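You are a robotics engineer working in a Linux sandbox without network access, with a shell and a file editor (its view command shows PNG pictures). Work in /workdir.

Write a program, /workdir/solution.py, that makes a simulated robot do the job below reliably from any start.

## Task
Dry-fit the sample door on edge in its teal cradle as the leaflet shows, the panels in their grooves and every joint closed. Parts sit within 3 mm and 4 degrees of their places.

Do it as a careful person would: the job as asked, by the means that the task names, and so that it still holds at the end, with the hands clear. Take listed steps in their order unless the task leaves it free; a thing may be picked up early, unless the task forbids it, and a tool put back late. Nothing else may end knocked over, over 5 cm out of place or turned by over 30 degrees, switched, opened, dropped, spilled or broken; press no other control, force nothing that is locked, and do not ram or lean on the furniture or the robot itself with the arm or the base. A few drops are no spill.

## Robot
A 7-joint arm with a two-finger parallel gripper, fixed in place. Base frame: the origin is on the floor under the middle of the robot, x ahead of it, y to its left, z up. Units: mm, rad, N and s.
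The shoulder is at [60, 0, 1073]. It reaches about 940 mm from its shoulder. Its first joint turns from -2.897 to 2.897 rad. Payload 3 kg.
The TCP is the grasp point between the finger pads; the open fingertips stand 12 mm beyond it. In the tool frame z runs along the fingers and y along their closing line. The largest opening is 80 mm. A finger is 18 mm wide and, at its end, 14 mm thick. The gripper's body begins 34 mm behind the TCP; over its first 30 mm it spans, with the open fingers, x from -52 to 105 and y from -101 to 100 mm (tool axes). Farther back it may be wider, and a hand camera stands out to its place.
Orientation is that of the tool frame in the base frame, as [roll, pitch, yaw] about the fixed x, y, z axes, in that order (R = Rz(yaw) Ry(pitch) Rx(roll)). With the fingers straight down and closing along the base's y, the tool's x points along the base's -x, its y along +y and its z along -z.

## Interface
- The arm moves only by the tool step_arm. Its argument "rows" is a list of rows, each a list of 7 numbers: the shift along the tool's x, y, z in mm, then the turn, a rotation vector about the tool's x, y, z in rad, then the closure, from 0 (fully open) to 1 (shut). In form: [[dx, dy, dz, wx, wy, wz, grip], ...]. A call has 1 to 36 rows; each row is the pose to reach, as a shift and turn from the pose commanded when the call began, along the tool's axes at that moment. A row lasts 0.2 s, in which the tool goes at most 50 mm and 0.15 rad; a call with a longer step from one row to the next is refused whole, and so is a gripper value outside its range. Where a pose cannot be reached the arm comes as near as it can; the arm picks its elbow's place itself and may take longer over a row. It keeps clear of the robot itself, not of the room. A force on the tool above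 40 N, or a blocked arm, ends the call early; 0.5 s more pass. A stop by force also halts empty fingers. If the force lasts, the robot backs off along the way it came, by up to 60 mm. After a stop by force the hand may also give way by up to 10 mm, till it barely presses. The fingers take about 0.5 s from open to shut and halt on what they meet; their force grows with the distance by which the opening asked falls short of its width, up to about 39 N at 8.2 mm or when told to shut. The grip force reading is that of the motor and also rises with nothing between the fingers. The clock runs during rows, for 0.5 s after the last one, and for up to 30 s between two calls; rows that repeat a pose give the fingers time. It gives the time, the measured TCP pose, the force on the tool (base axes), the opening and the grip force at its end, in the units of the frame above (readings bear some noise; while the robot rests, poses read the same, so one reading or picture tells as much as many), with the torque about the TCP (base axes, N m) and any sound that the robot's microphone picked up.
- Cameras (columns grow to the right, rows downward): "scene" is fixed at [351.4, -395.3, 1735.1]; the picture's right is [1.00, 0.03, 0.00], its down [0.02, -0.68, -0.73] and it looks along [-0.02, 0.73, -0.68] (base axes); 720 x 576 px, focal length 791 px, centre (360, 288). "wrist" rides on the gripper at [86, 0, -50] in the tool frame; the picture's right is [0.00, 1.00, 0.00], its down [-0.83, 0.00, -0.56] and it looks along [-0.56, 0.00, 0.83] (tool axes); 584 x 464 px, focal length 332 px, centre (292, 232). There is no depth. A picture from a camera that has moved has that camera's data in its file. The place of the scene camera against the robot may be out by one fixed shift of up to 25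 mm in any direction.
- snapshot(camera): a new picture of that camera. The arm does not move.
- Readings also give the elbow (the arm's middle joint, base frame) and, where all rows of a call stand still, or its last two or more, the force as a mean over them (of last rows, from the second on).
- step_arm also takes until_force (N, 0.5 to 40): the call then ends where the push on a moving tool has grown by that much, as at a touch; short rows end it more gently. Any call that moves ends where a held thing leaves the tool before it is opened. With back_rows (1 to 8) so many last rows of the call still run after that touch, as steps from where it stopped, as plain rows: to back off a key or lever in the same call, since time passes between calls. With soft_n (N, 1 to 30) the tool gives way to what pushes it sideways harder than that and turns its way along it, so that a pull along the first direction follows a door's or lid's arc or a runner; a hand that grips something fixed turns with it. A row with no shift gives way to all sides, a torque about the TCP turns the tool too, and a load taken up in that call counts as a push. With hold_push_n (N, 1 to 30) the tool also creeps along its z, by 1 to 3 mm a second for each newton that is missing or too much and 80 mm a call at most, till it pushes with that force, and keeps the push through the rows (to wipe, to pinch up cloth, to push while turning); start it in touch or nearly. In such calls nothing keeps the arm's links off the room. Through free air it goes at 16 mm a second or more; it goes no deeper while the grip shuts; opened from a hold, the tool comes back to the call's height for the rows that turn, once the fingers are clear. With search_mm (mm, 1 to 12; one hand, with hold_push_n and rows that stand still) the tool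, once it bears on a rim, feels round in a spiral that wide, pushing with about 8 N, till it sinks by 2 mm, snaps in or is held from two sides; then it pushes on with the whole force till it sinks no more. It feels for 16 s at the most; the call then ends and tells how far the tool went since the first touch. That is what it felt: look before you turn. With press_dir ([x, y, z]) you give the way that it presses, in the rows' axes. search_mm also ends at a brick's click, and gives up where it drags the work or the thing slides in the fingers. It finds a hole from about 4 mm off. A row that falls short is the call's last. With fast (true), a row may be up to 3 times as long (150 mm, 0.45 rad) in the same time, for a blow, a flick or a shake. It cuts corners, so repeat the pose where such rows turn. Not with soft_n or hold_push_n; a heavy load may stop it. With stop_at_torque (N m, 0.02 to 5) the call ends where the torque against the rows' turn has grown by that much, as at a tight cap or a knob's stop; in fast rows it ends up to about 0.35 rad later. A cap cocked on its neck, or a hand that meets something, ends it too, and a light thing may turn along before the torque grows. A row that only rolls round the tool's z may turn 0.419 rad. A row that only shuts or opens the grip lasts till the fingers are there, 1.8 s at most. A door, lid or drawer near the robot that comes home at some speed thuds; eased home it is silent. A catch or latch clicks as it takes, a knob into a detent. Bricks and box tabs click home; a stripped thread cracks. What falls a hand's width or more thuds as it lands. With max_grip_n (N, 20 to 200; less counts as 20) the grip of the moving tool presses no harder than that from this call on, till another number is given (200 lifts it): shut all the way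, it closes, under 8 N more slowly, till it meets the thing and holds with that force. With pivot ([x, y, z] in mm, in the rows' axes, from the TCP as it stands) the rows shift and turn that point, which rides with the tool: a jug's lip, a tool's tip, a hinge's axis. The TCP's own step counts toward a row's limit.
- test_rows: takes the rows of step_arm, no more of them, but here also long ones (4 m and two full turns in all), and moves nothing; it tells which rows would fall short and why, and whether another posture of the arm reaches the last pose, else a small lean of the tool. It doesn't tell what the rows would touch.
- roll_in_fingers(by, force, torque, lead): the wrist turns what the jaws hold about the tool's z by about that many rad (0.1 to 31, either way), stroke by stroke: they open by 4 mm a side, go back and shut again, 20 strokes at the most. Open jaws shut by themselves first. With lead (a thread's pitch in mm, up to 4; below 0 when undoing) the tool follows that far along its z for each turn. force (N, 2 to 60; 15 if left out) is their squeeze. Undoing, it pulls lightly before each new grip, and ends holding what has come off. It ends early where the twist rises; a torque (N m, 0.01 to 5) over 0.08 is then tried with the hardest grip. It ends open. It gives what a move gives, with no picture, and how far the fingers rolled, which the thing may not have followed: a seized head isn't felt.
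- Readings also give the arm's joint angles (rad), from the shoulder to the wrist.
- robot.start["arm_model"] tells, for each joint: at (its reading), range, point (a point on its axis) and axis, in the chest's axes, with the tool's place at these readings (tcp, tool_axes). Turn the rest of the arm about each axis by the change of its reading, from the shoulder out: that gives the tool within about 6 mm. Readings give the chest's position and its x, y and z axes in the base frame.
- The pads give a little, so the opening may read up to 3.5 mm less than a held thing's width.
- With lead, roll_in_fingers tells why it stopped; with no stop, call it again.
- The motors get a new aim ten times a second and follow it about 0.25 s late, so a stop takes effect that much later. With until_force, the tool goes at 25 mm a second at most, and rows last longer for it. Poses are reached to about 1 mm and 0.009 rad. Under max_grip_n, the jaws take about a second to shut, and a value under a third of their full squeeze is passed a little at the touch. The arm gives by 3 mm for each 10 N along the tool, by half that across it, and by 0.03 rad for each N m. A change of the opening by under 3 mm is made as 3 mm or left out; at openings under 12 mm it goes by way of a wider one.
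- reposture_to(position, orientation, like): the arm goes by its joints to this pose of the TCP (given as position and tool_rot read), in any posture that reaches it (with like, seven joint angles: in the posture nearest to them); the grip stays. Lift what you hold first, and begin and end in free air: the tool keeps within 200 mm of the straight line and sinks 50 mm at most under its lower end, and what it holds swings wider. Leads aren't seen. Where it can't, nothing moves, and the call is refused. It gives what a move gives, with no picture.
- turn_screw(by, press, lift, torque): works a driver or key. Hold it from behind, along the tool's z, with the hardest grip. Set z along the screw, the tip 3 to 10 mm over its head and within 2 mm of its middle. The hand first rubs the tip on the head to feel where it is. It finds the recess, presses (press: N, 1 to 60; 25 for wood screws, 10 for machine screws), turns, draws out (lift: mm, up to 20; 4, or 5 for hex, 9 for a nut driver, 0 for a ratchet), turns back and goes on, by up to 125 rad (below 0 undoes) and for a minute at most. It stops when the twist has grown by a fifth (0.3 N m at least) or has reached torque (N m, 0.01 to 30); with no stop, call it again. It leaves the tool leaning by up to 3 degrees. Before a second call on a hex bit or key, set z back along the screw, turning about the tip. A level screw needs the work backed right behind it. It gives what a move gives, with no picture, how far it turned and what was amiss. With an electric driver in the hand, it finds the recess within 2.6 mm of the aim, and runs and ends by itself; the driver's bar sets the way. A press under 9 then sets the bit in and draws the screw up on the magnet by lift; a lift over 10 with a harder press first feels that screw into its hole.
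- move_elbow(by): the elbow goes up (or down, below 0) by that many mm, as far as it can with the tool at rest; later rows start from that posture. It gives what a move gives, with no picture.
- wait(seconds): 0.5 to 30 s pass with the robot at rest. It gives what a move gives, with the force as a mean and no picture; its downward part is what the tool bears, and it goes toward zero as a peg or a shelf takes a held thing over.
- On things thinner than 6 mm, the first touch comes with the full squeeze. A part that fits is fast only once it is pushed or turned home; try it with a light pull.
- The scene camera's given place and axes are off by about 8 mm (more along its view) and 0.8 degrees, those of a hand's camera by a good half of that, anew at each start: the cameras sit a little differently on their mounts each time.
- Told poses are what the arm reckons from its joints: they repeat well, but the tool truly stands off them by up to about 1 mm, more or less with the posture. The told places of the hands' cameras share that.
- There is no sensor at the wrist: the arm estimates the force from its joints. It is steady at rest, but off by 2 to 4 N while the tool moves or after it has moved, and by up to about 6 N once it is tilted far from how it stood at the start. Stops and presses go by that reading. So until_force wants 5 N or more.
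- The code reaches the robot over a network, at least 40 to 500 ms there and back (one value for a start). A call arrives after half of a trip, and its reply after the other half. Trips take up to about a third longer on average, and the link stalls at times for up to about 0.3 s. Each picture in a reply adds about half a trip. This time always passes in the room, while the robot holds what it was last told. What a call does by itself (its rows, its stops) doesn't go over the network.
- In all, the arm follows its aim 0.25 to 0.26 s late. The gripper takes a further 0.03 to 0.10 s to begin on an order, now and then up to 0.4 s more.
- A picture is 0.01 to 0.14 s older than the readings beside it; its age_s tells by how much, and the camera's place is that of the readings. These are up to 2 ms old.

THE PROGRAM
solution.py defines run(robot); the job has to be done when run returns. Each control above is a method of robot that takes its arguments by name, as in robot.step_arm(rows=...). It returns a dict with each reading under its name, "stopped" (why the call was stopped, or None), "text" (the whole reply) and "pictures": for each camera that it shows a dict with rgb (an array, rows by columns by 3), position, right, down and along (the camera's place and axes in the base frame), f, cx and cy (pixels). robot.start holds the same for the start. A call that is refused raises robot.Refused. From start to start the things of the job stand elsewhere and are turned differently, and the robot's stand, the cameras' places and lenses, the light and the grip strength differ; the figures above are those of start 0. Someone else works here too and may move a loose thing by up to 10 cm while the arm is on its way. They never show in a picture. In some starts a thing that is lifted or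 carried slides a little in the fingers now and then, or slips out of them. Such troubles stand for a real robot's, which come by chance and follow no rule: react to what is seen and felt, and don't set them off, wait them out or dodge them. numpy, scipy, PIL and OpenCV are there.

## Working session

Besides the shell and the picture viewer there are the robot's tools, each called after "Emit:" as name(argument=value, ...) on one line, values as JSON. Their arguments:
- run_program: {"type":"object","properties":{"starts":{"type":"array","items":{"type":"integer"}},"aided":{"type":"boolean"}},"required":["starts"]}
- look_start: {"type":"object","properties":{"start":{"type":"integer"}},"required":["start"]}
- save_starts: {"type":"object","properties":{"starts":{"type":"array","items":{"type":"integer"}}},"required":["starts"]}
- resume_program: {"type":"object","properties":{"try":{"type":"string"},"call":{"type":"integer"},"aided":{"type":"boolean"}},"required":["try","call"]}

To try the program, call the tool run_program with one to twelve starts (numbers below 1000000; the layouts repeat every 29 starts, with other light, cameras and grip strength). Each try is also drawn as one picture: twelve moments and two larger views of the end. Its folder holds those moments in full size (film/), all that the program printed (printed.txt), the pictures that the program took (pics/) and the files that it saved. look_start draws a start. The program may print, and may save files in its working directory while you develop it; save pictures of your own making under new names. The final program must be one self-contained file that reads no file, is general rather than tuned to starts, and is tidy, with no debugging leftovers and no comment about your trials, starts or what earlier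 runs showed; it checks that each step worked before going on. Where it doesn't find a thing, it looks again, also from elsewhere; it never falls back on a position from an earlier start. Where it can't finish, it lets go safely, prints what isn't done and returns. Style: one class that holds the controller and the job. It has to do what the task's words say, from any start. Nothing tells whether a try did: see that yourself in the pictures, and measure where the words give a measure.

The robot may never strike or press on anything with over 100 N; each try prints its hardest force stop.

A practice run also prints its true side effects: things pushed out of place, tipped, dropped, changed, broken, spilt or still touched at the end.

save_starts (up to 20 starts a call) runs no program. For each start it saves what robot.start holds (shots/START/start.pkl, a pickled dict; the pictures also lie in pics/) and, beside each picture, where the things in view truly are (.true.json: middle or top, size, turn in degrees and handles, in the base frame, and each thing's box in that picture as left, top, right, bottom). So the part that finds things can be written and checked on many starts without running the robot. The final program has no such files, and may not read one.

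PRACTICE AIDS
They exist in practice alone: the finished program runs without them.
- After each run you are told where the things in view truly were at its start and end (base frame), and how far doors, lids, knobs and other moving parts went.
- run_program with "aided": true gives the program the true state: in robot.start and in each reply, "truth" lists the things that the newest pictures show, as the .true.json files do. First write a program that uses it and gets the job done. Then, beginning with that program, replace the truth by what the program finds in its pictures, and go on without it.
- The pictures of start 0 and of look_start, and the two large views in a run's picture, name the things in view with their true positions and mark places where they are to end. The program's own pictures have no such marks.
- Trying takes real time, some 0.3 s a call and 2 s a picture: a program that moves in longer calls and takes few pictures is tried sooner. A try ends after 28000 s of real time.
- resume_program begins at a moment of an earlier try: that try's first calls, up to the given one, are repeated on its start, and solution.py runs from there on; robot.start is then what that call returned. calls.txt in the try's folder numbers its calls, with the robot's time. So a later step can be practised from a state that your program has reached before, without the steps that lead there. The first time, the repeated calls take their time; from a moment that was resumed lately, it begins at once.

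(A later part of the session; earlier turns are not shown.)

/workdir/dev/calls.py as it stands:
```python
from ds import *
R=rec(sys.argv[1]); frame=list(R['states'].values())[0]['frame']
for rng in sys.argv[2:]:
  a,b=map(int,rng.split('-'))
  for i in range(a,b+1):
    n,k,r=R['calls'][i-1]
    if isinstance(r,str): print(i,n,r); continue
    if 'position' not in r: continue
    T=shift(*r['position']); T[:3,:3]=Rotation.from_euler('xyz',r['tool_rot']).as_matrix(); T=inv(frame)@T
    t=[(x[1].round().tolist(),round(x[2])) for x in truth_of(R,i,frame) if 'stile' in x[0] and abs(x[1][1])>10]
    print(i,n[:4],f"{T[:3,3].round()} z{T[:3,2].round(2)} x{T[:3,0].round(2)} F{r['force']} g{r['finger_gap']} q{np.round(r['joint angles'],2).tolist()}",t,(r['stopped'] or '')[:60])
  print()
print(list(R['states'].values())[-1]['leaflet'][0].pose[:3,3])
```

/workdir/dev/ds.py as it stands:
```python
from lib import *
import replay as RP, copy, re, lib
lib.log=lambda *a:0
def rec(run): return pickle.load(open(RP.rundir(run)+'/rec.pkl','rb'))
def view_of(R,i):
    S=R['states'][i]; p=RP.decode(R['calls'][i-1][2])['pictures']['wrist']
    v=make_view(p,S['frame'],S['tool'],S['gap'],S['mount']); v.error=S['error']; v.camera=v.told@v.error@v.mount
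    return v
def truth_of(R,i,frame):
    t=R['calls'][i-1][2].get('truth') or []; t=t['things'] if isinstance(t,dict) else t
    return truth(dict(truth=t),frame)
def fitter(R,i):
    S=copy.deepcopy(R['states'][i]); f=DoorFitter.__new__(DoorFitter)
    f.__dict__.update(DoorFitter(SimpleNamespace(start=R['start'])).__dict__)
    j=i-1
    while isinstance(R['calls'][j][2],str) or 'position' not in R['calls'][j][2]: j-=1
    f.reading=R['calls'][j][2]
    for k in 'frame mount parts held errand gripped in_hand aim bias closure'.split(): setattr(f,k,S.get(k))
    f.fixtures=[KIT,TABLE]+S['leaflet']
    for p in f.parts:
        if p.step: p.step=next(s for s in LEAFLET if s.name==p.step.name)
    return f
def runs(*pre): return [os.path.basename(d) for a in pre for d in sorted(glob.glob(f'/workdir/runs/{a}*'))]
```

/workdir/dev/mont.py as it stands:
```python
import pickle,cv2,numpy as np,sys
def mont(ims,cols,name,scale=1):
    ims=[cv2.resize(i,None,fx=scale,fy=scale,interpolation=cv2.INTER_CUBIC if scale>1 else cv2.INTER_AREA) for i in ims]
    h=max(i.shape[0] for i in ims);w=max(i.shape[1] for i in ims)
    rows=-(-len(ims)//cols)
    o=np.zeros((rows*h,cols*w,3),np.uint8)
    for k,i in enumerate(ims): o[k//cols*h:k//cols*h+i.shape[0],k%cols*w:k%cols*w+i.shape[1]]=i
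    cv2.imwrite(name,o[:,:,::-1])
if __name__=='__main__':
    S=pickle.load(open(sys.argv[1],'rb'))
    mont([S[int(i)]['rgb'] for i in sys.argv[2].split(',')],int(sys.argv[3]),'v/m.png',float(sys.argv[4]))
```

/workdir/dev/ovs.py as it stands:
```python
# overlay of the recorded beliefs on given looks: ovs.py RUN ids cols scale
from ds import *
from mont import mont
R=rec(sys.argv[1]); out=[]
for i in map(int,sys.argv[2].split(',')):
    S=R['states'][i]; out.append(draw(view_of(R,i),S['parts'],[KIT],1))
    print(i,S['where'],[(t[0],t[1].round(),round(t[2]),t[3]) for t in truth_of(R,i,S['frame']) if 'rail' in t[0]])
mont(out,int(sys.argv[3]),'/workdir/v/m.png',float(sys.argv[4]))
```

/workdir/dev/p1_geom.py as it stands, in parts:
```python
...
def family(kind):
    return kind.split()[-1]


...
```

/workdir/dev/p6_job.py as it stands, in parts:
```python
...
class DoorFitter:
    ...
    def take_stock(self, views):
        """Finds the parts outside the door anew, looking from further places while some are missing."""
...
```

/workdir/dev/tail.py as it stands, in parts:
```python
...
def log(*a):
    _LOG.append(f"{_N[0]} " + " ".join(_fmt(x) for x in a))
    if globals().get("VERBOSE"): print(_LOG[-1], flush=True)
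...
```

```bash
cd /workdir/dev; cat > /tmp/s1.py <<'P'
import sys; sys.path.insert(0,'/workdir/dev')
from ds import *
R=rec('030_start192')
for a,b in ((246,270),(308,332),(441,464)):
    ids=[i for i in R['states'] if a<=i<=b]; views=[view_of(R,i) for i in ids]
    f=fitter(R,ids[0]); f.parts=[p for p in f.parts if p.kind!='panel']
    rest=iter(views[5:]); f.go_to_look=lambda *a:True; f.look=lambda:next(rest)
    t=time.time(); f.take_stock(views[:5])
    print(a,len(views),round(time.time()-t),[(p.kind[:3],p.pose[:3,3].round().tolist(),round(getattr(p,'support',0),2)) for p in f.parts])
P
timeout 570 python /tmp/s1.py; cd ..; grep -v " gap \| lifted \| inspect .*True\| hover \| hold " runs/030_start209/log.txt | cut -c1-150 | head -90
```

```text
246 10 78 [('bot', [-0.0, 0.0, 33.0], np.float64(0.84)), ('mid', [-0.0, -0.0, 110.0], np.float64(0.87)), ('end', [137.0, -0.0, 110.0], np.float64(0.79)), ('end', [-138.0, 0.0, 110.0], np.float64(0.72)), ('top', [2.0, -0.0, 187.0], np.float64(0.66))]
308 10 12 [('bot', [-0.0, 0.0, 33.0], np.float64(0.84)), ('mid', [-0.0, 0.0, 110.0], np.float64(0.87)), ('end', [137.0, -0.0, 110.0], np.float64(0.79)), ('end', [-137.0, 0.0, 110.0], np.float64(0.72)), ('pan', [-69.0, 1.0, 109.0], np.float64(0.78)), ('pan', [68.0, 3.0, 109.0], np.float64(0.77)), ('top', [216.0, 96.0, 22.0], np.float64(0.66))]
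441 10 112 [('bot', [-0.0, -0.0, 33.0], np.float64(0.84)), ('mid', [-3.0, 0.0, 110.0], np.float64(0.87)), ('end', [135.0, -0.0, 110.0], np.float64(0.79)), ('top', [216.0, 96.0, 21.0], np.float64(0.72)), ('pan', [68.0, 1.0, 109.0], np.float64(0.76))]
12 kit [0.66 5824] [0.27 0.84 -1.7 -0.04 0.26 -0.04] lea[12 174 -11]0.80
12 stock [top[0 111 21]0.81 mid[-275 -124 10]0.70 pan[311 51 63]0.70 end[-295 126 9]0.69 end[-165 -150 10]0.66 bot[93 -155 22]0.65 pan[311 -60 64]0.63
12 STEP bottom stile
12 pick bottom stile 0 41 [93.4 -155.3 22.4] [0 0 4.5 180 0 0] [0 0 32.5] 0
29 lower [0.17 0.29 -0.07] [-0.9 -0.5 -0.4] True
34 STEP left end rail
34 pick top stile 0.42 41 [0.39 110.6 20.9] [0 0 9.5 180 0 0] [216 95 22.5] 0
49 lower [-0.22 0.69 -2] [-1.9 0.1 5.4] False
51 STEP left end rail
51 drag end rail [-295.1 125.9 9.5] [-295.1 125.9 9.5] [320.8 60] 12 0.82 0 [-0.55 -24.1 -25.5 -95.9 -61.9 -8.4]
62 dragged [1 -3.1 6.7] 11.9 None
79 stock [bot[-0 0 32]0.65 top[218 96 22]0.73 mid[-275 -124 10]0.69 pan[311 51 63]0.69 end[-301 139 9]0.68 end[-165 -150 10]0.67 pan[311 -60 64]0.64]
79 STEP left end rail
79 drag end rail [-301.4 138.7 9.4] [-301.4 138.7 9.4] [331.7 60] 12 0.37 0 [-0.55 -24.1 -0.55 -95.9 -61.9 -8.4]
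87 dragged [-0.5 -3.5 8.8] 11.9 None
104 stock [bot[-0 -0 32]0.65 top[218 95 22]0.72 mid[-275 -124 10]0.70 end[-165 -150 10]0.67 pan[311 51 63]0.67 end[-302 139 9]0.67 pan[311 -60 64]0.65
104 STEP left end rail
104 drag end rail [-302.5 139.2 9.2] [-302.5 139.2 9.2] [333 60] 12 0.37 0 [-0.55 -24.1 -0.55 -95.9 -61.9 -8.4]
112 dragged [1.2 0.2 7.1] 12.3 None
129 stock [bot[-0 -0 32]0.65 top[218 95 22]0.71 mid[-275 -124 10]0.70 pan[311 51 63]0.68 end[-303 140 9]0.68 end[-165 -150 10]0.67 pan[311 -60 64]0.65
129 STEP left end rail
129 drag end rail [-303 140.4 9.5] [-303 140.4 9.5] [333.9 60] 12 0.37 0 [-0.55 -24.1 -0.55 -95.9 -61.9 -8.4]
137 dragged [1.1 0.3 7.1] 12.3 None
154 stock [bot[-0 0 32]0.65 top[218 95 22]0.71 mid[-275 -124 10]0.70 pan[312 51 63]0.68 end[-303 141 9]0.68 end[-165 -150 10]0.67 pan[311 -60 64]0.64]
154 STEP left end rail
154 drag end rail [-303 141.1 9.3] [-303 141.1 9.3] [334.3 60] 12 0.37 0 [-0.55 -24.1 -0.55 -95.9 -61.9 -8.4]
162 dragged [1.5 -1.9 7.7] 12.1 None
179 stock [bot[-0 -0 32]0.65 top[218 95 22]0.73 mid[-275 -124 10]0.70 pan[311 51 63]0.70 end[-305 143 9]0.67 end[-165 -150 10]0.67 pan[311 -60 64]0.62
179 STEP left end rail
179 drag end rail [-305 143.2 9.2] [-296.4 109.3 9.2] [196.9 30] 56 -2.6 0 [-0.78 -24.1 0 33.8 -107.3 -107.3]
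187 dragged [1.1 2.1 6.1] 56.1 None
203 stock [bot[-0 -0 32]0.65 mid[-275 -124 10]0.70 top[218 95 21]0.70 end[-165 -150 10]0.68 pan[311 51 63]0.68 end[-303 140 9]0.67 pan[311 -60 64]0.63
203 STEP left end rail
203 drag end rail [-303.4 139.9 9.2] [-299.7 122.3 9.2] [184.6 30] 56 -2.6 0 [-0.78 -24.1 0 33.8 -107.3 -107.3]
211 dragged [3.3 0.8 5.1] 56.1 None
228 stock [bot[-0 -0 32]0.65 top[218 95 22]0.71 mid[-275 -124 10]0.70 end[-165 -150 10]0.68 pan[311 51 63]0.67 end[-301 127 9]0.66 pan[311 -60 64]0.62
228 STEP left end rail
228 drag end rail [-301.5 126.8 8.8] [-301.5 126.8 8.8] [169.3 30] 12 0.32 0 [-3.2 -23.4 21.8 -91.8 -50.5 -20.4]
236 dragged [2.8 0.7 5.8] 11.7 None
252 stock [bot[-0 -0 32]0.65 top[218 96 22]0.72 mid[-275 -124 10]0.70 pan[311 51 63]0.68 end[-165 -150 10]0.67 pan[311 -60 64]0.66 end[-304 127 9]0.66
252 STEP left end rail
252 drag end rail [-303.9 126.7 8.9] [-303.9 126.7 8.9] [170.4 30] 12 0.32 0 [-3.2 -23.4 21.8 -91.8 -50.5 -20.4]
260 dragged [1.2 -0.6 6.3] 11.9 None
276 stock [bot[-0 -0 32]0.65 top[218 95 22]0.72 mid[-275 -124 10]0.70 end[-305 126 9]0.68 pan[311 51 63]0.68 end[-165 -150 10]0.67 pan[311 -60 64]0.60
276 STEP left end rail
276 drag end rail [-304.9 126.1 8.9] [-304.9 126.1 8.9] [170.8 30] 12 0.32 0 [-3.2 -23.4 21.8 -91.8 -50.5 -20.4]
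284 dragged [0.5 -2.1 7.8] 11.7 None
300 stock [bot[-0 -0 32]0.65 top[218 95 22]0.72 mid[-275 -124 10]0.70 end[-309 124 9]0.68 end[-165 -150 10]0.68 pan[311 51 63]0.67 pan[311 -60 64]0.60
300 STEP left end rail
300 pick end rail 6.7 60 [-308.7 124.3 8.7] [0 -9 40 -90.7 90.7 52.4] [0 -118 9.5] 0
318 lower [-0.09 0.07 0.96] [-0.6 -1 0.3] True
320 STEP left end rail
320 pick end rail 0.83 72 [0 -118 9.5] [-0 6.5 -40 35.2 -35.2 84.9] [-137.5 0 110] 0
338 lower [-0.22 0.03 0.69] [1 -0.1 2.1] True
344 STEP left panel
344 pick panel 0 28 [311.1 50.8 63] [0 0 40.5 180 0 0] [-68.8 0 109.5] 0
360 lower [-0.82 0.19 -0.93] [-1.3 0.1 0] True
365 STEP mid rail
365 pick mid rail 3.2 72 [-274.9 -124 10] [0 -9 -40 -42.9 -42.9 -82.4] [55 0 110] 0
375 MISHAP the mid rail slipped out of the fingers
393 stock [bot[-0 0 32]0.65 end[-138 -0 110]0.68 pan[-70 -0 109]0.67 top[218 96 21]0.76 mid[-257 -150 10]0.67 end[-159 -152 10]0.66 pan[311 -60 64]0.6
393 STEP mid rail
393 pick mid rail 1.3 72 [-256.6 -150.2 9.8] [0 -6.5 40 -97.5 97.5 45.5] [55 0 110] 0
412 lower [1 -0.15 0.59] [-0.6 -0.1 1.8] True
419 inspect mid rail 0.55 [56.6 0.08 110] 0.02 False
419 STEP mid rail
419 pick mid rail 0 41 [56.6 0.08 110] [0 0 37 180 0 0] [0 0 110] 0
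436 lower [-0.54 0.16 0.8] [-1.2 -0.2 1.5] True
441 STEP right end rail
441 pick end rail 0 72 [-159.4 -152.3 10] [0 4 40 100.8 100.8 -41.8] [137.5 0 110] 0
458 lower [0.35 -0.29 0.63] [-0.1 0.3 1.8] True
464 STEP right panel
464 pick panel 0 28 [310.6 -60.4 64] [0 0 40.5 180 0 0] [68.8 0 109.5] 0
481 lower [-0.45 0.36 0.75] [-0.2 -0.6 0.2] True
486 STEP top stile
486 pick top stile 0.75 41 [218 95.7 21.2] [0 0 4.5 177 0 0] [0 0 187.5] 3
504 lower [-0.51 0.45 -0.64] [-1.3 -0.6 -1.8] True
509 END  1
```

```bash
cd /workdir/dev; grep " hover " ../runs/030_start209/log.txt | head -12 | cut -c1-100; python calls.py 030_start209 52-63 | cut -c1-110; python calls.py 030_start209 180-188 | cut -c1-110; python - <<'P'
import sys; sys.argv=['x']
from ds import *
R=rec('030_start209'); print([(i,S['where']) for i,S in R['states'].items() if i<300])
P
```

```text
15 hover bottom stile 0.76 [-0.12 0.15 0.04 0.02 -0.04 -0.07] [93.5 -155.4 22.4]
36 hover top stile 0.68 [-2.1 -0.99 0.12 0.1 0.31 0.04] [-1.7 109.6 21.1]
56 hover end rail 0.81 [-0.42 -0.21 -0.4 0.13 0.26 -0.82] [-295.7 126 9.7]
81 hover end rail 0.76 [-0.31 -0.37 0.32 -0.92 -0.3 -1.1] [-301.2 139 9.8]
106 hover end rail 0.76 [-0.32 -0.58 0.27 -0.58 -0.28 -0.92] [-302.3 139.6 9.8]
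131 hover end rail 0.76 [-0.36 -0.32 0.54 -0.94 -0.23 -1.1] [-302.6 140.9 9.8]
156 hover end rail 0.76 [-0.39 -0.36 0.33 -0.7 -0.14 -1] [-302.8 141.6 9.7]
181 hover end rail 0.6 [-0.74 -1 0.49 -0.12 -0.36 -1.7] [-304.8 144 10.3]
205 hover end rail 0.61 [-0.67 -1.2 0.47 -0.04 -0.02 -1.4] [-303.1 140.6 10.4]
230 hover end rail 0.72 [-0.21 -0.92 0.02 -0.43 -0.27 -0.83] [-301.5 127 9.7]
254 hover end rail 0.72 [-0.22 -0.81 -0.04 -0.41 -0.27 -0.88] [-303.9 126.9 9.7]
278 hover end rail 0.73 [-0.02 -0.93 0.21 -0.4 -0.2 -0.89] [-304.7 126.1 9.8]
52 step [216.  94.  95.] z[-0.01  0.   -1.  ] x[ 1.   -0.   -0.01] F[-0.1, -0.2, -0.2] g79.9 q[0.68, 0.82, -0.
53 step [215.  94. 140.] z[-0.01  0.   -1.  ] x[ 1.   -0.   -0.01] F[0.4, 0.1, -0.3] g79.9 q[0.67, 0.74, -0.01
54 repo [-64. 139. 169.] z[-0.28  0.09 -0.96] x[ 0.96  0.03 -0.28] F[-1.1, 0.1, -0.3] g79.9 q[0.85, 0.87, 0.21
55 repo [-315.  109.  104.] z[-0.59  0.06 -0.81] x[ 0.81 -0.06 -0.59] F[0.4, -1.0, 0.1] g79.9 q[1.07, 1.26, 0.
57 step [-314.  109.  104.] z[-0.59  0.07 -0.81] x[ 0.81 -0.06 -0.59] F[0.5, -0.8, 0.2] g11.9 q[1.07, 1.26, 0.
58 step [-315.  110.   47.] z[-0.58  0.06 -0.81] x[ 0.81 -0.06 -0.58] F[-0.4, -1.7, 0.9] g11.9 q[1.12, 1.46, 0
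59 step [-315.  109.   35.] z[-0.58  0.06 -0.81] x[ 0.81 -0.06 -0.58] F[1.0, -0.3, 0.9] g11.9 q[1.11, 1.55, 0.
60 step [-315.  109.   35.] z[-0.58  0.06 -0.81] x[ 0.81 -0.07 -0.58] F[-0.2, 1.2, 6.7] g11.9 q[1.1, 1.55, 0.5
61 step [-320.  136.   35.] z[-0.24  0.53 -0.81] x[ 0.35 -0.73 -0.58] F[1.0, -3.1, 6.7] g11.9 q[1.41, 1.44, -0
62 step [-320.  136.   35.] z[-0.24  0.53 -0.81] x[ 0.35 -0.73 -0.58] F[1.0, -3.1, 6.7] g11.9 q[1.41, 1.44, -0
63 step [-319.  135.  100.] z[-0.24  0.53 -0.81] x[ 0.35 -0.73 -0.58] F[1.2, -0.2, 0.5] g11.9 q[1.42, 1.23, -0

[ 11.81 174.   -11.  ]
180 repo [-305.  144.  103.] z[-0.14  0.58 -0.8 ] x[-0.2   0.78  0.6 ] F[0.4, 1.3, 0.9] g80.1 q[1.37, 1.22, -0
182 step [-305.  144.  103.] z[-0.14  0.58 -0.8 ] x[-0.2   0.78  0.6 ] F[0.5, 1.3, 0.9] g56.1 q[1.37, 1.22, -0
183 step [-305.  144.   47.] z[-0.14  0.56 -0.82] x[-0.22  0.79  0.57] F[0.6, -0.1, 1.3] g56.1 q[1.34, 1.4, -0
184 step [-306.  145.   35.] z[-0.14  0.56 -0.82] x[-0.21  0.79  0.57] F[1.5, -1.9, 2.4] g56.1 q[1.34, 1.47, -
185 step [-306.  146.   35.] z[-0.15  0.56 -0.82] x[-0.21  0.79  0.58] F[1.0, -3.0, 8.5] g55.9 q[1.34, 1.47, -
186 step [-298.  111.   35.] z[ 0.16  0.56 -0.81] x[0.21 0.79 0.58] F[2.0, 2.8, 5.5] g56.1 q[1.55, 1.35, -0.35
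187 step [-298.  111.   35.] z[ 0.15  0.56 -0.82] x[0.21 0.79 0.58] F[1.1, 2.1, 6.1] g56.1 q[1.55, 1.35, -0.35
188 step [-296.  111.  100.] z[ 0.16  0.55 -0.82] x[0.21 0.79 0.57] F[0.1, 0.6, -0.7] g56.1 q[1.56, 1.18, -0.3

[ 11.81 174.   -11.  ]
[(15, 'hover'), (25, 'check_hold'), (27, 'check_hold'), (34, 'inspect'), (36, 'hover'), (45, 'check_hold'), (47, 'check_hold'), (56, 'hover'), (67, 'inspect'), (69, 'survey'), (71, 'survey'), (74, 'survey'), (77, 'survey'), (79, 'survey'), (81, 'hover'), (92, 'inspect'), (94, 'survey'), (96, 'survey'), (99, 'survey'), (102, 'survey'), (104, 'survey'), (106, 'hover'), (117, 'inspect'), (119, 'survey'), (121, 'survey'), (124, 'survey'), (127, 'survey'), (129, 'survey'), (131, 'hover'), (142, 'inspect'), (144, 'survey'), (146, 'survey'), (149, 'survey'), (152, 'survey'), (154, 'survey'), (156, 'hover'), (167, 'inspect'), (169, 'survey'), (171, 'survey'), (174, 'survey'), (177, 'survey'), (179, 'survey'), (181, 'hover'), (191, 'inspect'), (193, 'survey'), (195, 'survey'), (198, 'survey'), (201, 'survey'), (203, 'survey'), (205, 'hover'), (216, 'inspect'), (218, 'survey'), (220, 'survey'), (223, 'survey'), (226, 'survey'), (228, 'survey'), (230, 'hover'), (240, 'inspect'), (242, 'survey'), (244, 'survey'), (247, 'survey'), (250, 'survey'), (252, 'survey'), (254, 'hover'), (264, 'inspect'), (266, 'survey'), (268, 'survey'), (271, 'survey'), (274, 'survey'), (276, 'survey'), (278, 'hover'), (288, 'inspect'), (290, 'survey'), (292, 'survey'), (295, 'survey'), (298, 'survey')]
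```

```bash
cd /workdir/dev; python ovs.py 030_start209 56,71,96,181,205,230,254,278,292 3 0.8 >/dev/null; cd ..; grep -c " drag " runs/02[2579]*/log.txt runs/030*/log.txt | grep -v ":0" | sed 's#runs/##; s#/log.txt##' | tr '\n' ' '
```

```text
022_start122:2 022_start123:1 025_start151:1 025_start152:1 027_start177:1 027_start180:2 029_start192:1 030_start209:10 030_start210:2 
```

View /workdir/v/m.png

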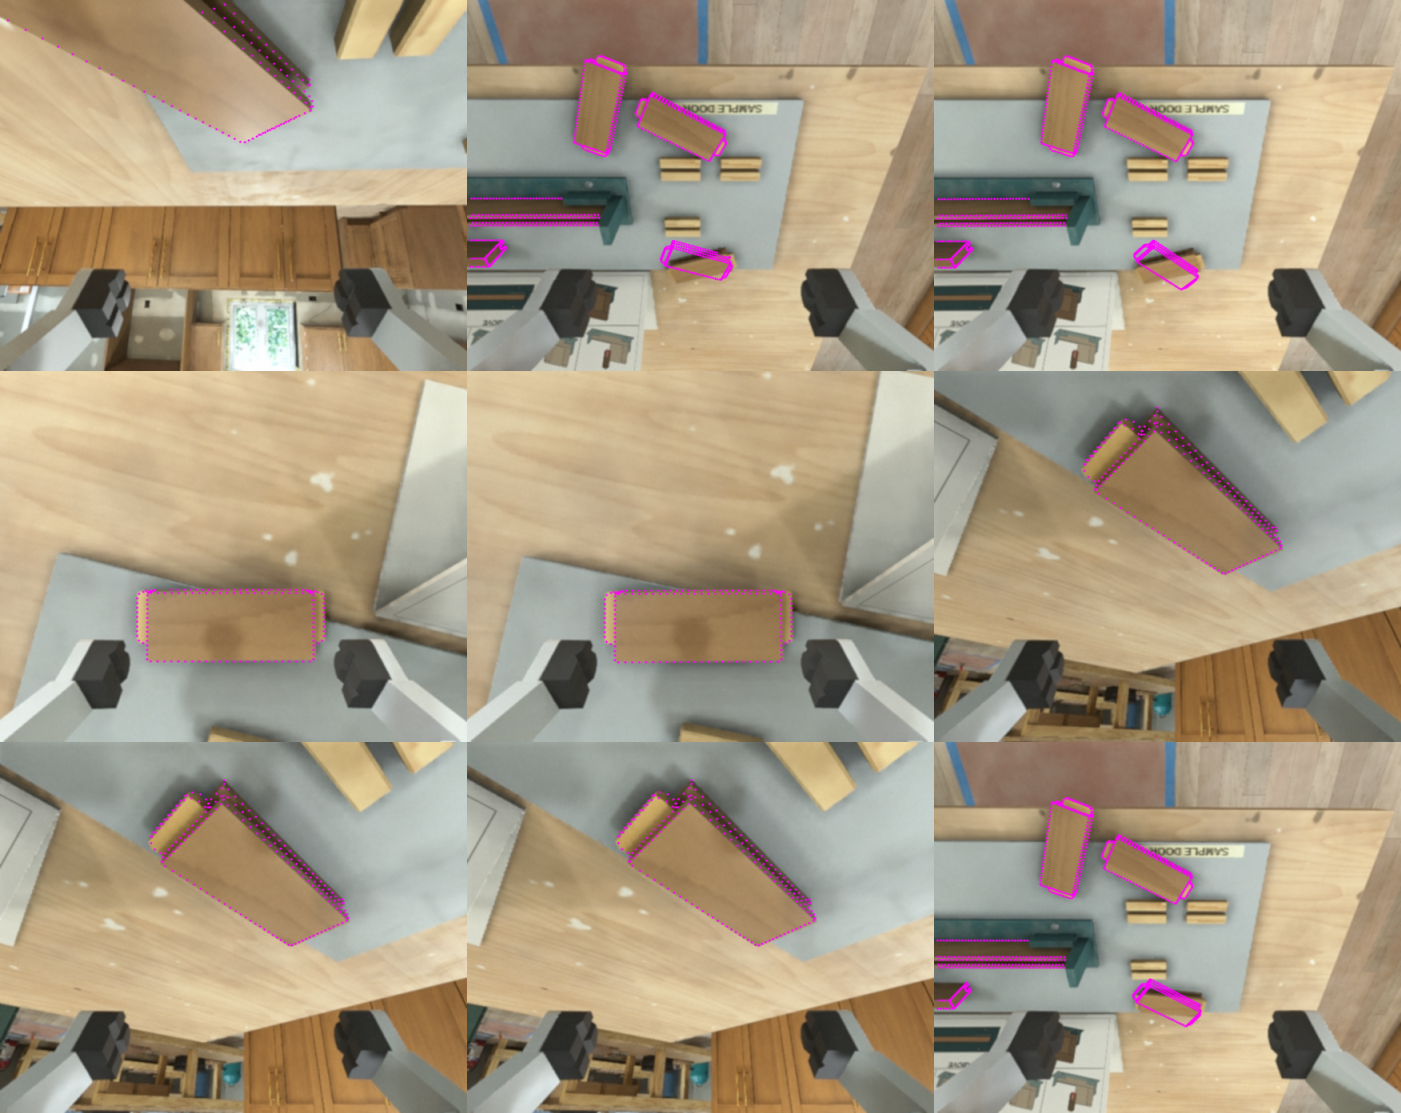

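```bash
cd /workdir/dev; cat > /tmp/d1.py <<'P'
import sys; sys.path.insert(0,'/workdir/dev')
from ds import *
for run in runs('02','030'):
    try: L=open(f'/workdir/runs/{run}/log.txt').read().split('\n')
    except: continue
    if not any(' drag ' in l for l in L): continue
    try: R=rec(run)
    except: continue
    for n,l in enumerate(L):
        if ' drag ' not in l: continue
        i=int(l.split()[0]); kind=' '.join(l.split()[2:4])
        nums=re.findall(r'\[([^\]]*)\]',l); a,b=(np.array(x.split(),float) for x in nums[:2])
        rest=l.split('] ')[3].split()
        d=next((m for m in L[n:n+5] if ' dragged ' in m),None)
        if not d: print(run,i,'no drag'); continue
        j=int(d.split()[0])
        hv=next(k for k,S in R['states'].items() if k>i and S['where']=='hover')
        p0=min((p for p in R['states'][hv]['parts'] if family(p.kind)==family(kind)),key=lambda p:np.linalg.norm(p.pose[:3,3]-a))
        st=next(int(m.split()[0]) for m in L[n:] if ' stock ' in m)
        nx=next((k for k,S in R['states'].items() if k>st),None)
        if nx is None: continue
        p1=min((p for p in R['states'][nx]['parts'] if family(p.kind)==family(kind)),key=lambda p:np.linalg.norm(p.pose[:3,3]-a))
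        ax=0 if 'stile' in kind else 2
        yaw=np.degrees(np.arccos(min(1,abs(p0.pose[:3,ax]@p1.pose[:3,ax]))))
        tool=R['states'][hv]['tool']; lean=np.degrees(np.arccos(-tool[2,2]))
        print(run[1:],i,kind[:3],'open',rest[0],'w',rest[2] if len(rest)>2 else '','lean %.0f'%lean,'camup %.1f'%tool[2,0],'plan',(b-a)[:2].round(),nums[2].split()[1],'got',(p1.pose[:3,3]-a)[:2].round(),round(yaw),'F',re.findall(r'\[([^\]]*)\]',d)[0])
P
timeout 570 python /tmp/d1.py 2>&1 | cut -c1-150
```

```text
22_start122 53 end open 12 w  lean 36 camup -0.6 plan [18. 18.] 30 got [16. 16.] 17 F -3.8 1.8 6.6
22_start122 80 end open 22 w  lean 23 camup -0.4 plan [25.  0.] 0 got [18.  3.] 0 F -1.3 2.5 9.4
22_start123 53 end open 56 w  lean 36 camup 0.6 plan [-18. -18.] 0 got [-15. -16.] 0 F -0.3 -6.7 7.2
23_start129 316 top open 12 w  lean 19 camup 0.3 plan [50.  0.] 0 got [41. -1.] 1 F -2.1 4.9 10.1
23_start129 381 top open 22 w  lean 1 camup 0.0 plan [ 18. -18.] 0 got [ 17. -17.] 1 F 2.3 3.9 8.6
23_start131 55 mid open 56 w  lean 22 camup 0.4 plan [25.  0.] 0 got [8. 1.] 0 F 0.4 2.9 4.7
23_start131 251 end open 56 w  lean 28 camup -0.5 plan [  0. -25.] 0 got [  0. -18.] 1 F 2 1.6 2.4
23_start134 526 end open 56 w  lean 18 camup 0.3 plan [-90.   0.] 30 got [-86.  -1.] 25 F -1.4 -1.6 8.4
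24_start142 184 top open 56 w  lean 1 camup 0.0 plan [-90.   0.] 0 got [-46.   3.] 1 F -0.9 -0.9 7
25_start151 52 end open 12 w  lean 36 camup -0.6 plan [18. 18.] 30 got [17. 17.] 20 F -1.7 1.4 4.1
25_start152 51 end open 56 w  lean 36 camup 0.6 plan [-18. -18.] 0 got [-17. -17.] 0 F 3.1 -2.2 8.2
26_start156 339 top open 56 w [0 lean 9 camup -0.1 plan [150.  18.] 0 got [95. 19.] 1 F 1.4 1.9 6.9
26_start156 385 top open 56 w [0 lean 10 camup -0.2 plan [75.  1.] 0 got [71.  2.] 1 F -0.1 -0.1 11.1
26_start160 54 mid open 56 w [-4.5 lean 21 camup 0.4 plan [25.  1.] 0 got [23.  1.] 0 F -1.3 4.9 9.6
26_start160 298 top open 56 w [-0 lean 1 camup -0.0 plan [25. 35.] 0 got [ 1. 17.] 3 F 0.5 1.7 2.6
26_start160 328 top open 12 w [3.2 lean 20 camup -0.3 plan [151.   9.] 0 got [ -8. -94.] 3 F -0.5 4.1 10.6
26_start160 373 top open 56 w [0 lean 20 camup 0.3 plan [27. 16.] 0 got [11. 11.] 3 F -0.1 3.5 9.3
26_start160 494 top open 56 w [0 lean 0 camup 0.0 plan [ -0. -35.] 0 got [ -7. -35.] 1 F 5.3 -1.3 9.1
26_start161 291 top open 22 w [-130 lean 19 camup 0.3 plan [126.  30.] 0 got [81. 11.] 2 F -1.9 0.5 8.5
26_start162 274 top open 22 w [-130 lean 8 camup -0.1 plan [175.  18.] 10.3 got [38.  1.] 0 F -1.9 2.9 6.6
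26_start162 317 top open 22 w [130 lean 21 camup 0.4 plan [150.  18.] 0 got [105.   6.] 0 F -4.9 -0.6 8.7
26_start162 396 top open 56 w [-0 lean 11 camup -0.2 plan [ -0. -60.] 0 got [  0. -32.] 1 F 0.7 2.9 15.2
26_start163 256 top open 56 w [-0 lean 0 camup -0.0 plan [50.  0.] 0 got [16.  1.] 0 F -2.1 1.1 10.9
26_start163 322 top open 56 w [-0 lean 9 camup -0.2 plan [100.  18.] 0 got [-31.   1.] 1 F 1.3 8.9 8.4
26_start163 352 top open 56 w [-0 lean 9 camup -0.2 plan [126.  33.] 0 got [50. -2.] 0 F -0.1 0.9 0.5
26_start163 380 top open 56 w [-0 lean 9 camup -0.2 plan [75. 17.] 0 got [-1. -0.] 0 F 1.6 3.4 8.7
26_start163 410 top open 56 w [-0 lean 9 camup -0.2 plan [75. 17.] 0 got [13. -1.] 0 F 0.2 3.4 8.1
26_start163 452 top open 56 w [-0 lean 21 camup -0.4 plan [50. 18.] 0 got [-1. -5.] 1 F 2.9 2.6 9.6
26_start163 493 top open 56 w [-0 lean 7 camup -0.1 plan [50. 35.] 0 got [ 1. 18.] 0 F 0.4 1.6 0.5
26_start163 521 top open 56 w [-0 lean 32 camup 0.5 plan [100.  18.] 0 got [0. 9.] 0 F 2.1 4.5 11.3
26_start163 563 top open 22 w [130 lean 1 camup -0.0 plan [150.  60.] 0 got [106.  28.] 6 F -2.4 4.2 11
26_start163 605 top open 56 w [-0 lean 1 camup -0.0 plan [  2. -18.] 0 got [-1. -5.] 1 F -0.7 0.7 1.2
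26_start163 674 top open 56 w [-0 lean 7 camup 0.1 plan [  2. -18.] 0 got [-0. -7.] 1 F 0.9 0.1 7.9
26_start163 793 top open 56 w [-0 lean 8 camup 0.1 plan [46. 40.] 0 got [15. 20.] 0 F -1.2 1.8 7.7
26_start164 271 top open 56 w [0 lean 8 camup -0.1 plan [125.  17.] 0 got [-46. -87.] 1 F -0.2 1.4 6.5
26_start164 349 top open 56 w [-0 lean 25 camup -0.4 plan [  6. -17.] 10.3 got [  5. -14.] 7 F 3.9 0.6 6.3
26_start165 266 top open 22 w [-130 lean 9 camup -0.2 plan [125.  16.] 0 got [64. 40.] 12 F -0.6 -1.2 0.5
26_start165 308 top open 22 w [-130 lean 0 camup 0.0 plan [ 49. -11.] 10.3 got [11.  6.] 5 F -1.4 2.1 6.2
026_start165 348 no drag
26_start165 374 top open 22 w [-130 lean 0 camup 0.0 plan [50. -7.] 0 got [ 6. -1.] 0 F -2.1 0.6 7.3
26_start165 414 top open 22 w [-130 lean 0 camup 0.0 plan [25. -3.] 0 got [23. -3.] 0 F -1.9 -2 8.7
26_start165 454 top open 22 w [-130 lean 1 camup 0.0 plan [25. -4.] 0 got [17. -2.] 0 F -1.8 1.8 7.9
26_start166 297 top open 22 w [130 lean 10 camup 0.2 plan [ 0. 60.] 0 got [-1. 21.] 2 F 0.1 -0.7 1.6
26_start166 324 top open 56 w [-0 lean 8 camup -0.1 plan [75. 16.] 0 got [4. 9.] 0 F -3.9 2.1 12
26_start166 367 top open 56 w [-0 lean 9 camup -0.1 plan [50. 17.] 0 got [ 2. 11.] 3 F -2.4 2.8 8.7
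26_start166 410 top open 56 w [0 lean 9 camup -0.2 plan [50.  1.] 0 got [5. 0.] 0 F -1.3 1.6 9.8
26_start166 453 top open 56 w [0 lean 10 camup -0.2 plan [50.  1.] 0 got [4. 0.] 0 F -3.7 0.6 10.2
26_start166 496 top open 56 w [0 lean 10 camup -0.2 plan [50.  1.] 0 got [18.  1.] 1 F -3.9 3.6 9.3
26_start166 539 top open 56 w [0 lean 10 camup -0.2 plan [25.  0.] 0 got [2. 0.] 0 F -1.4 1.4 7.8
26_start166 582 top open 56 w [0 lean 10 camup -0.2 plan [25.  0.] 0 got [1. 0.] 0 F -3.7 0.6 15.5
26_start167 264 top open 56 w [-0 lean 1 camup -0.0 plan [-25.  35.] 0 got [-1. 10.] 0 F -0.3 -1.7 2.7
26_start167 294 top open 56 w [0 lean 8 camup -0.1 plan [75. 18.] 0 got [12. 12.] 3 F -0.2 1.2 11.5
26_start167 336 top open 56 w [0 lean 9 camup -0.2 plan [50.  3.] 0 got [6. 0.] 0 F -1.4 -0.1 11.2
26_start167 377 top open 56 w [0 lean 9 camup -0.2 plan [50.  2.] 0 got [4. 1.] 0 F -0.8 1.3 10.4
26_start167 418 top open 56 w [0 lean 8 camup -0.1 plan [50.  2.] 0 got [8. 1.] 0 F -1.4 1.7 9.8
26_start167 459 top open 56 w [0 lean 9 camup -0.2 plan [50.  2.] 0 got [4. 0.] 0 F -0.9 -1.2 9.2
26_start167 500 top open 56 w [0 lean 9 camup -0.2 plan [50.  2.] 0 got [7. 1.] 0 F -3.7 -1.3 16.5
26_start167 541 top open 56 w [0 lean 10 camup -0.2 plan [25.  1.] 0 got [1. 1.] 0 F -2.8 -1.1 11.3
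26_start167 582 top open 56 w [0 lean 9 camup -0.2 plan [25.  1.] 0 got [3. 0.] 0 F -2.6 1.3 11.3
26_start167 623 top open 56 w [0 lean 9 camup -0.2 plan [25.  1.] 0 got [-0. -0.] 0 F 0 -0.6 2.1
026_start167 813 no drag
026_start167 830 no drag
026_start167 847 no drag
026_start167 864 no drag
026_start167 881 no drag
026_start167 898 no drag
26_start168 100 top open 56 w [-0 lean 0 camup 0.0 plan [250.   0.] 0 got [   1. -143.] 0 F -5.4 1.7 11
27_start177 102 top open 56 w 0 lean 0 camup -0.0 plan [125. -16.] 10.3 got [126. -13.] 5 F 1.9 0.2 7.7
27_start180 52 end open 12 w 0 lean 36 camup -0.6 plan [-12.  14.] 60 got [-5. 13.] 11 F -1 -4.8 6.1
27_start180 79 end open 22 w 0 lean 36 camup -0.6 plan [0. 0.] 30 got [ 7. -2.] 21 F -1.1 1.6 7.3
28_start181 52 end open 12 w 0 lean 21 camup -0.4 plan [ 1. 18.] 30 got [-2.  6.] 3 F 0.1 -1.2 4.8
28_start181 80 end open 12 w 0 lean 21 camup 0.4 plan [ 23. -21.] 0 got [ 23. -21.] 0 F 0.9 0.9 6.1
28_start181 304 top open 46 w 19 lean 25 camup 0.4 plan [50. 60.] 0 got [50. 60.] 0 F 0.4 -0.6 -0.9
28_start183 245 top open 56 w 0 lean 10 camup -0.2 plan [50. 60.] 0 got [ 0. 26.] 1 F 1 0.6 -0.8
28_start183 273 top open 56 w 0 lean 9 camup -0.2 plan [150.  14.] 0 got [ -2. -91.] 1 F 2.2 6 5.4
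28_start184 268 top open 56 w 0 lean 9 camup -0.1 plan [100.  20.] 0 got [99. 13.] 1 F 0.2 1.3 6.6
28_start185 227 top open 56 w 0 lean 18 camup -0.3 plan [100.  35.] 0 got [-0. 26.] 1 F -1 1.7 2.1
28_start185 258 top open 56 w 0 lean 8 camup -0.1 plan [-225.   15.] 0 got [-71. -83.] 1 F 0.3 0.1 7
28_start186 343 top open 46 w 19 lean 25 camup 0.4 plan [-25.  60.] 0 got [-24.  61.] 1 F 1.7 -0.3 -0.5
28_start187 305 top open 56 w 0 lean 0 camup 0.0 plan [25. 35.] 0 got [ 1. 13.] 1 F 0.9 -0.4 3.2
28_start187 333 top open 56 w 0 lean 8 camup -0.1 plan [150.  17.] 0 got [-10. -92.] 0 F 0.2 1 10
28_start189 52 mid open 56 w 0 lean 21 camup 0.4 plan [25.  1.] 0 got [24.  1.] 0 F -0.8 0.9 7.5
28_start189 296 top open 56 w 0 lean 8 camup -0.1 plan [125.  18.] 0 got [-46. -81.] 0 F 0 -1.5 8.7
28_start190 310 top open 56 w 0 lean 0 camup 0.0 plan [150.  -1.] 0 got [43.  1.] 0 F -2.7 0.5 8.4
28_start190 340 top open 56 w 0 lean 0 camup 0.0 plan [100.  -1.] 0 got [49.  1.] 1 F -2.3 1.3 9.1
28_start190 370 top open 46 w 19 lean 25 camup 0.4 plan [101.  33.] 0 got [100.  33.] 0 F 0.8 -0.7 -1.3
29_start192 207 mid open 56 w 0 lean 1 camup -0.0 plan [ -6. -17.] 0 got [ -5. -15.] 0 F 1.6 -1.7 11
30_start209 51 end open 12 w 0 lean 36 camup -0.6 plan [0. 0.] 60 got [-6. 13.] 23 F 1 -3.1 6.7
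30_start209 79 end open 12 w 0 lean 35 camup -0.6 plan [0. 0.] 60 got [-1.  1.] 1 F -0.5 -3.5 8.8
30_start209 104 end open 12 w 0 lean 36 camup -0.6 plan [0. 0.] 60 got [-0.  1.] 0 F 1.2 0.2 7.1
30_start209 129 end open 12 w 0 lean 36 camup -0.6 plan [0. 0.] 60 got [-0.  1.] 0 F 1.1 0.3 7.1
30_start209 154 end open 12 w 0 lean 35 camup -0.6 plan [0. 0.] 60 got [-2.  2.] 2 F 1.5 -1.9 7.7
30_start209 179 end open 56 w 0 lean 37 camup 0.6 plan [  9. -34.] 30 got [ 2. -3.] 2 F 1.1 2.1 6.1
30_start209 203 end open 56 w 0 lean 37 camup 0.6 plan [  4. -18.] 30 got [  2. -13.] 15 F 3.3 0.8 5.1
30_start209 228 end open 12 w 0 lean 21 camup -0.4 plan [0. 0.] 30 got [-2. -0.] 0 F 2.8 0.7 5.8
30_start209 252 end open 12 w 0 lean 21 camup -0.4 plan [0. 0.] 30 got [-1. -1.] 0 F 1.2 -0.6 6.3
30_start209 276 end open 12 w 0 lean 21 camup -0.4 plan [0. 0.] 30 got [-4. -2.] 3 F 0.5 -2.1 7.8
30_start210 52 end open 12 w 0 lean 21 camup -0.4 plan [ 1. 18.] 30 got [-2.  8.] 6 F -1.5 -3 6.8
30_start210 81 end open 12 w 0 lean 21 camup 0.4 plan [ 22. -22.] 0 got [ 21. -21.] 0 F 2.6 -0.3 6.3
```

```bash
cd /workdir/dev && ls && wc -l p*.py && cat final.sh build.sh
```

```text
bak1
bak2
bak3
bak4
bak5
bak6
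base.py
build.sh
cache
cache.py
calls.py
cj.py
collect.py
crop.py
data.py
ds.py
ed.py
ex1.py
ex2.py
final.sh
heard.py
holds.py
k1.txt
k2.txt
kh.py
kin.py
kinsim.py
lib.py
lostlib.py
meas.py
meas2.py
mkdoors.py
mkholds.py
mkinit.py
mkins.py
mklost.py
mkrep.py
mktop.py
mont.py
n1.txt
n2.txt
n_search.py
near.py
near2.py
near3.py
near4.py
near5.py
old2_p4.txt
old2_p6.txt
old3_p4.txt
old3_p6.txt
old_p6.txt
ov.py
ovs.py
p1_geom.py
p2_arm.py
p3_old.txt
p3_vis.py
p4_find.py
p5_grasp.py
p6_job.py
paths.py
replay.py
rsim.py
s1.txt
s2.txt
showl.py
slips.py
slips2.py
st.py
states.py
t1.py
t10.py
t104.py
t11.py
t110.py
t12.py
t13.py
t14.py
t15.py
t16.py
t17.py
t18.py
t19.py
t2.py
t20.py
t21.py
t22.py
t23.py
t24.py
t25.py
t26.py
t27.py
t28.py
t29.py
t3.py
t30.py
t31.py
t32.py
t33.py
t34.py
t35.py
t4.py
t40.py
t41.py
t42.py
t5.py
t50.py
t6.py
t60.py
t61.py
t62.py
t63.py
t64.py
t65.py
t66.py
t67.py
t7.py
t8.py
t9.py
tail.py
tl.py
tl2.py
tr.py
tsw.py
tsw2.py
vw.py
why.py
x_drop.py
x_pan.py
x_top.py
  206 p1_geom.py
  130 p2_arm.py
  181 p3_vis.py
  343 p4_find.py
  140 p5_grasp.py
  769 p6_job.py
   17 paths.py
 1786 total
#!/bin/bash
cd /workdir/dev; python - "${1:-../solution.py}" <<'P'
import sys,glob,ast,re
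s=''.join(open(f).read() for f in sorted(glob.glob('p[0-9]_*.py')))
s=re.sub(r'(?m)^ +log\(.*\)\n','',s)
s=re.sub(r'\n+(# -{60,} )',r'\n\n\n\1',s).rstrip()+'\n'
ast.parse(s); open(sys.argv[1],'w').write(s); print(s.count('\n'),'lines')
P
#!/bin/bash
cd /workdir/dev; python - $1 <<'P'
import sys,glob,ast,zlib,base64
s=''.join(open(f).read() for f in sorted(glob.glob('p[0-9]_*.py')))+''.join(open(f).read() for f in ['tail.py']+sys.argv[1:])
ast.parse(s)
open('../solution.py','w').write(s+f"import zlib,base64\n_SRC=zlib.decompress(base64.b64decode({base64.b64encode(zlib.compress(s.encode()))!r})).decode()\n")
print(s.count('\n'),'lines')
P
```

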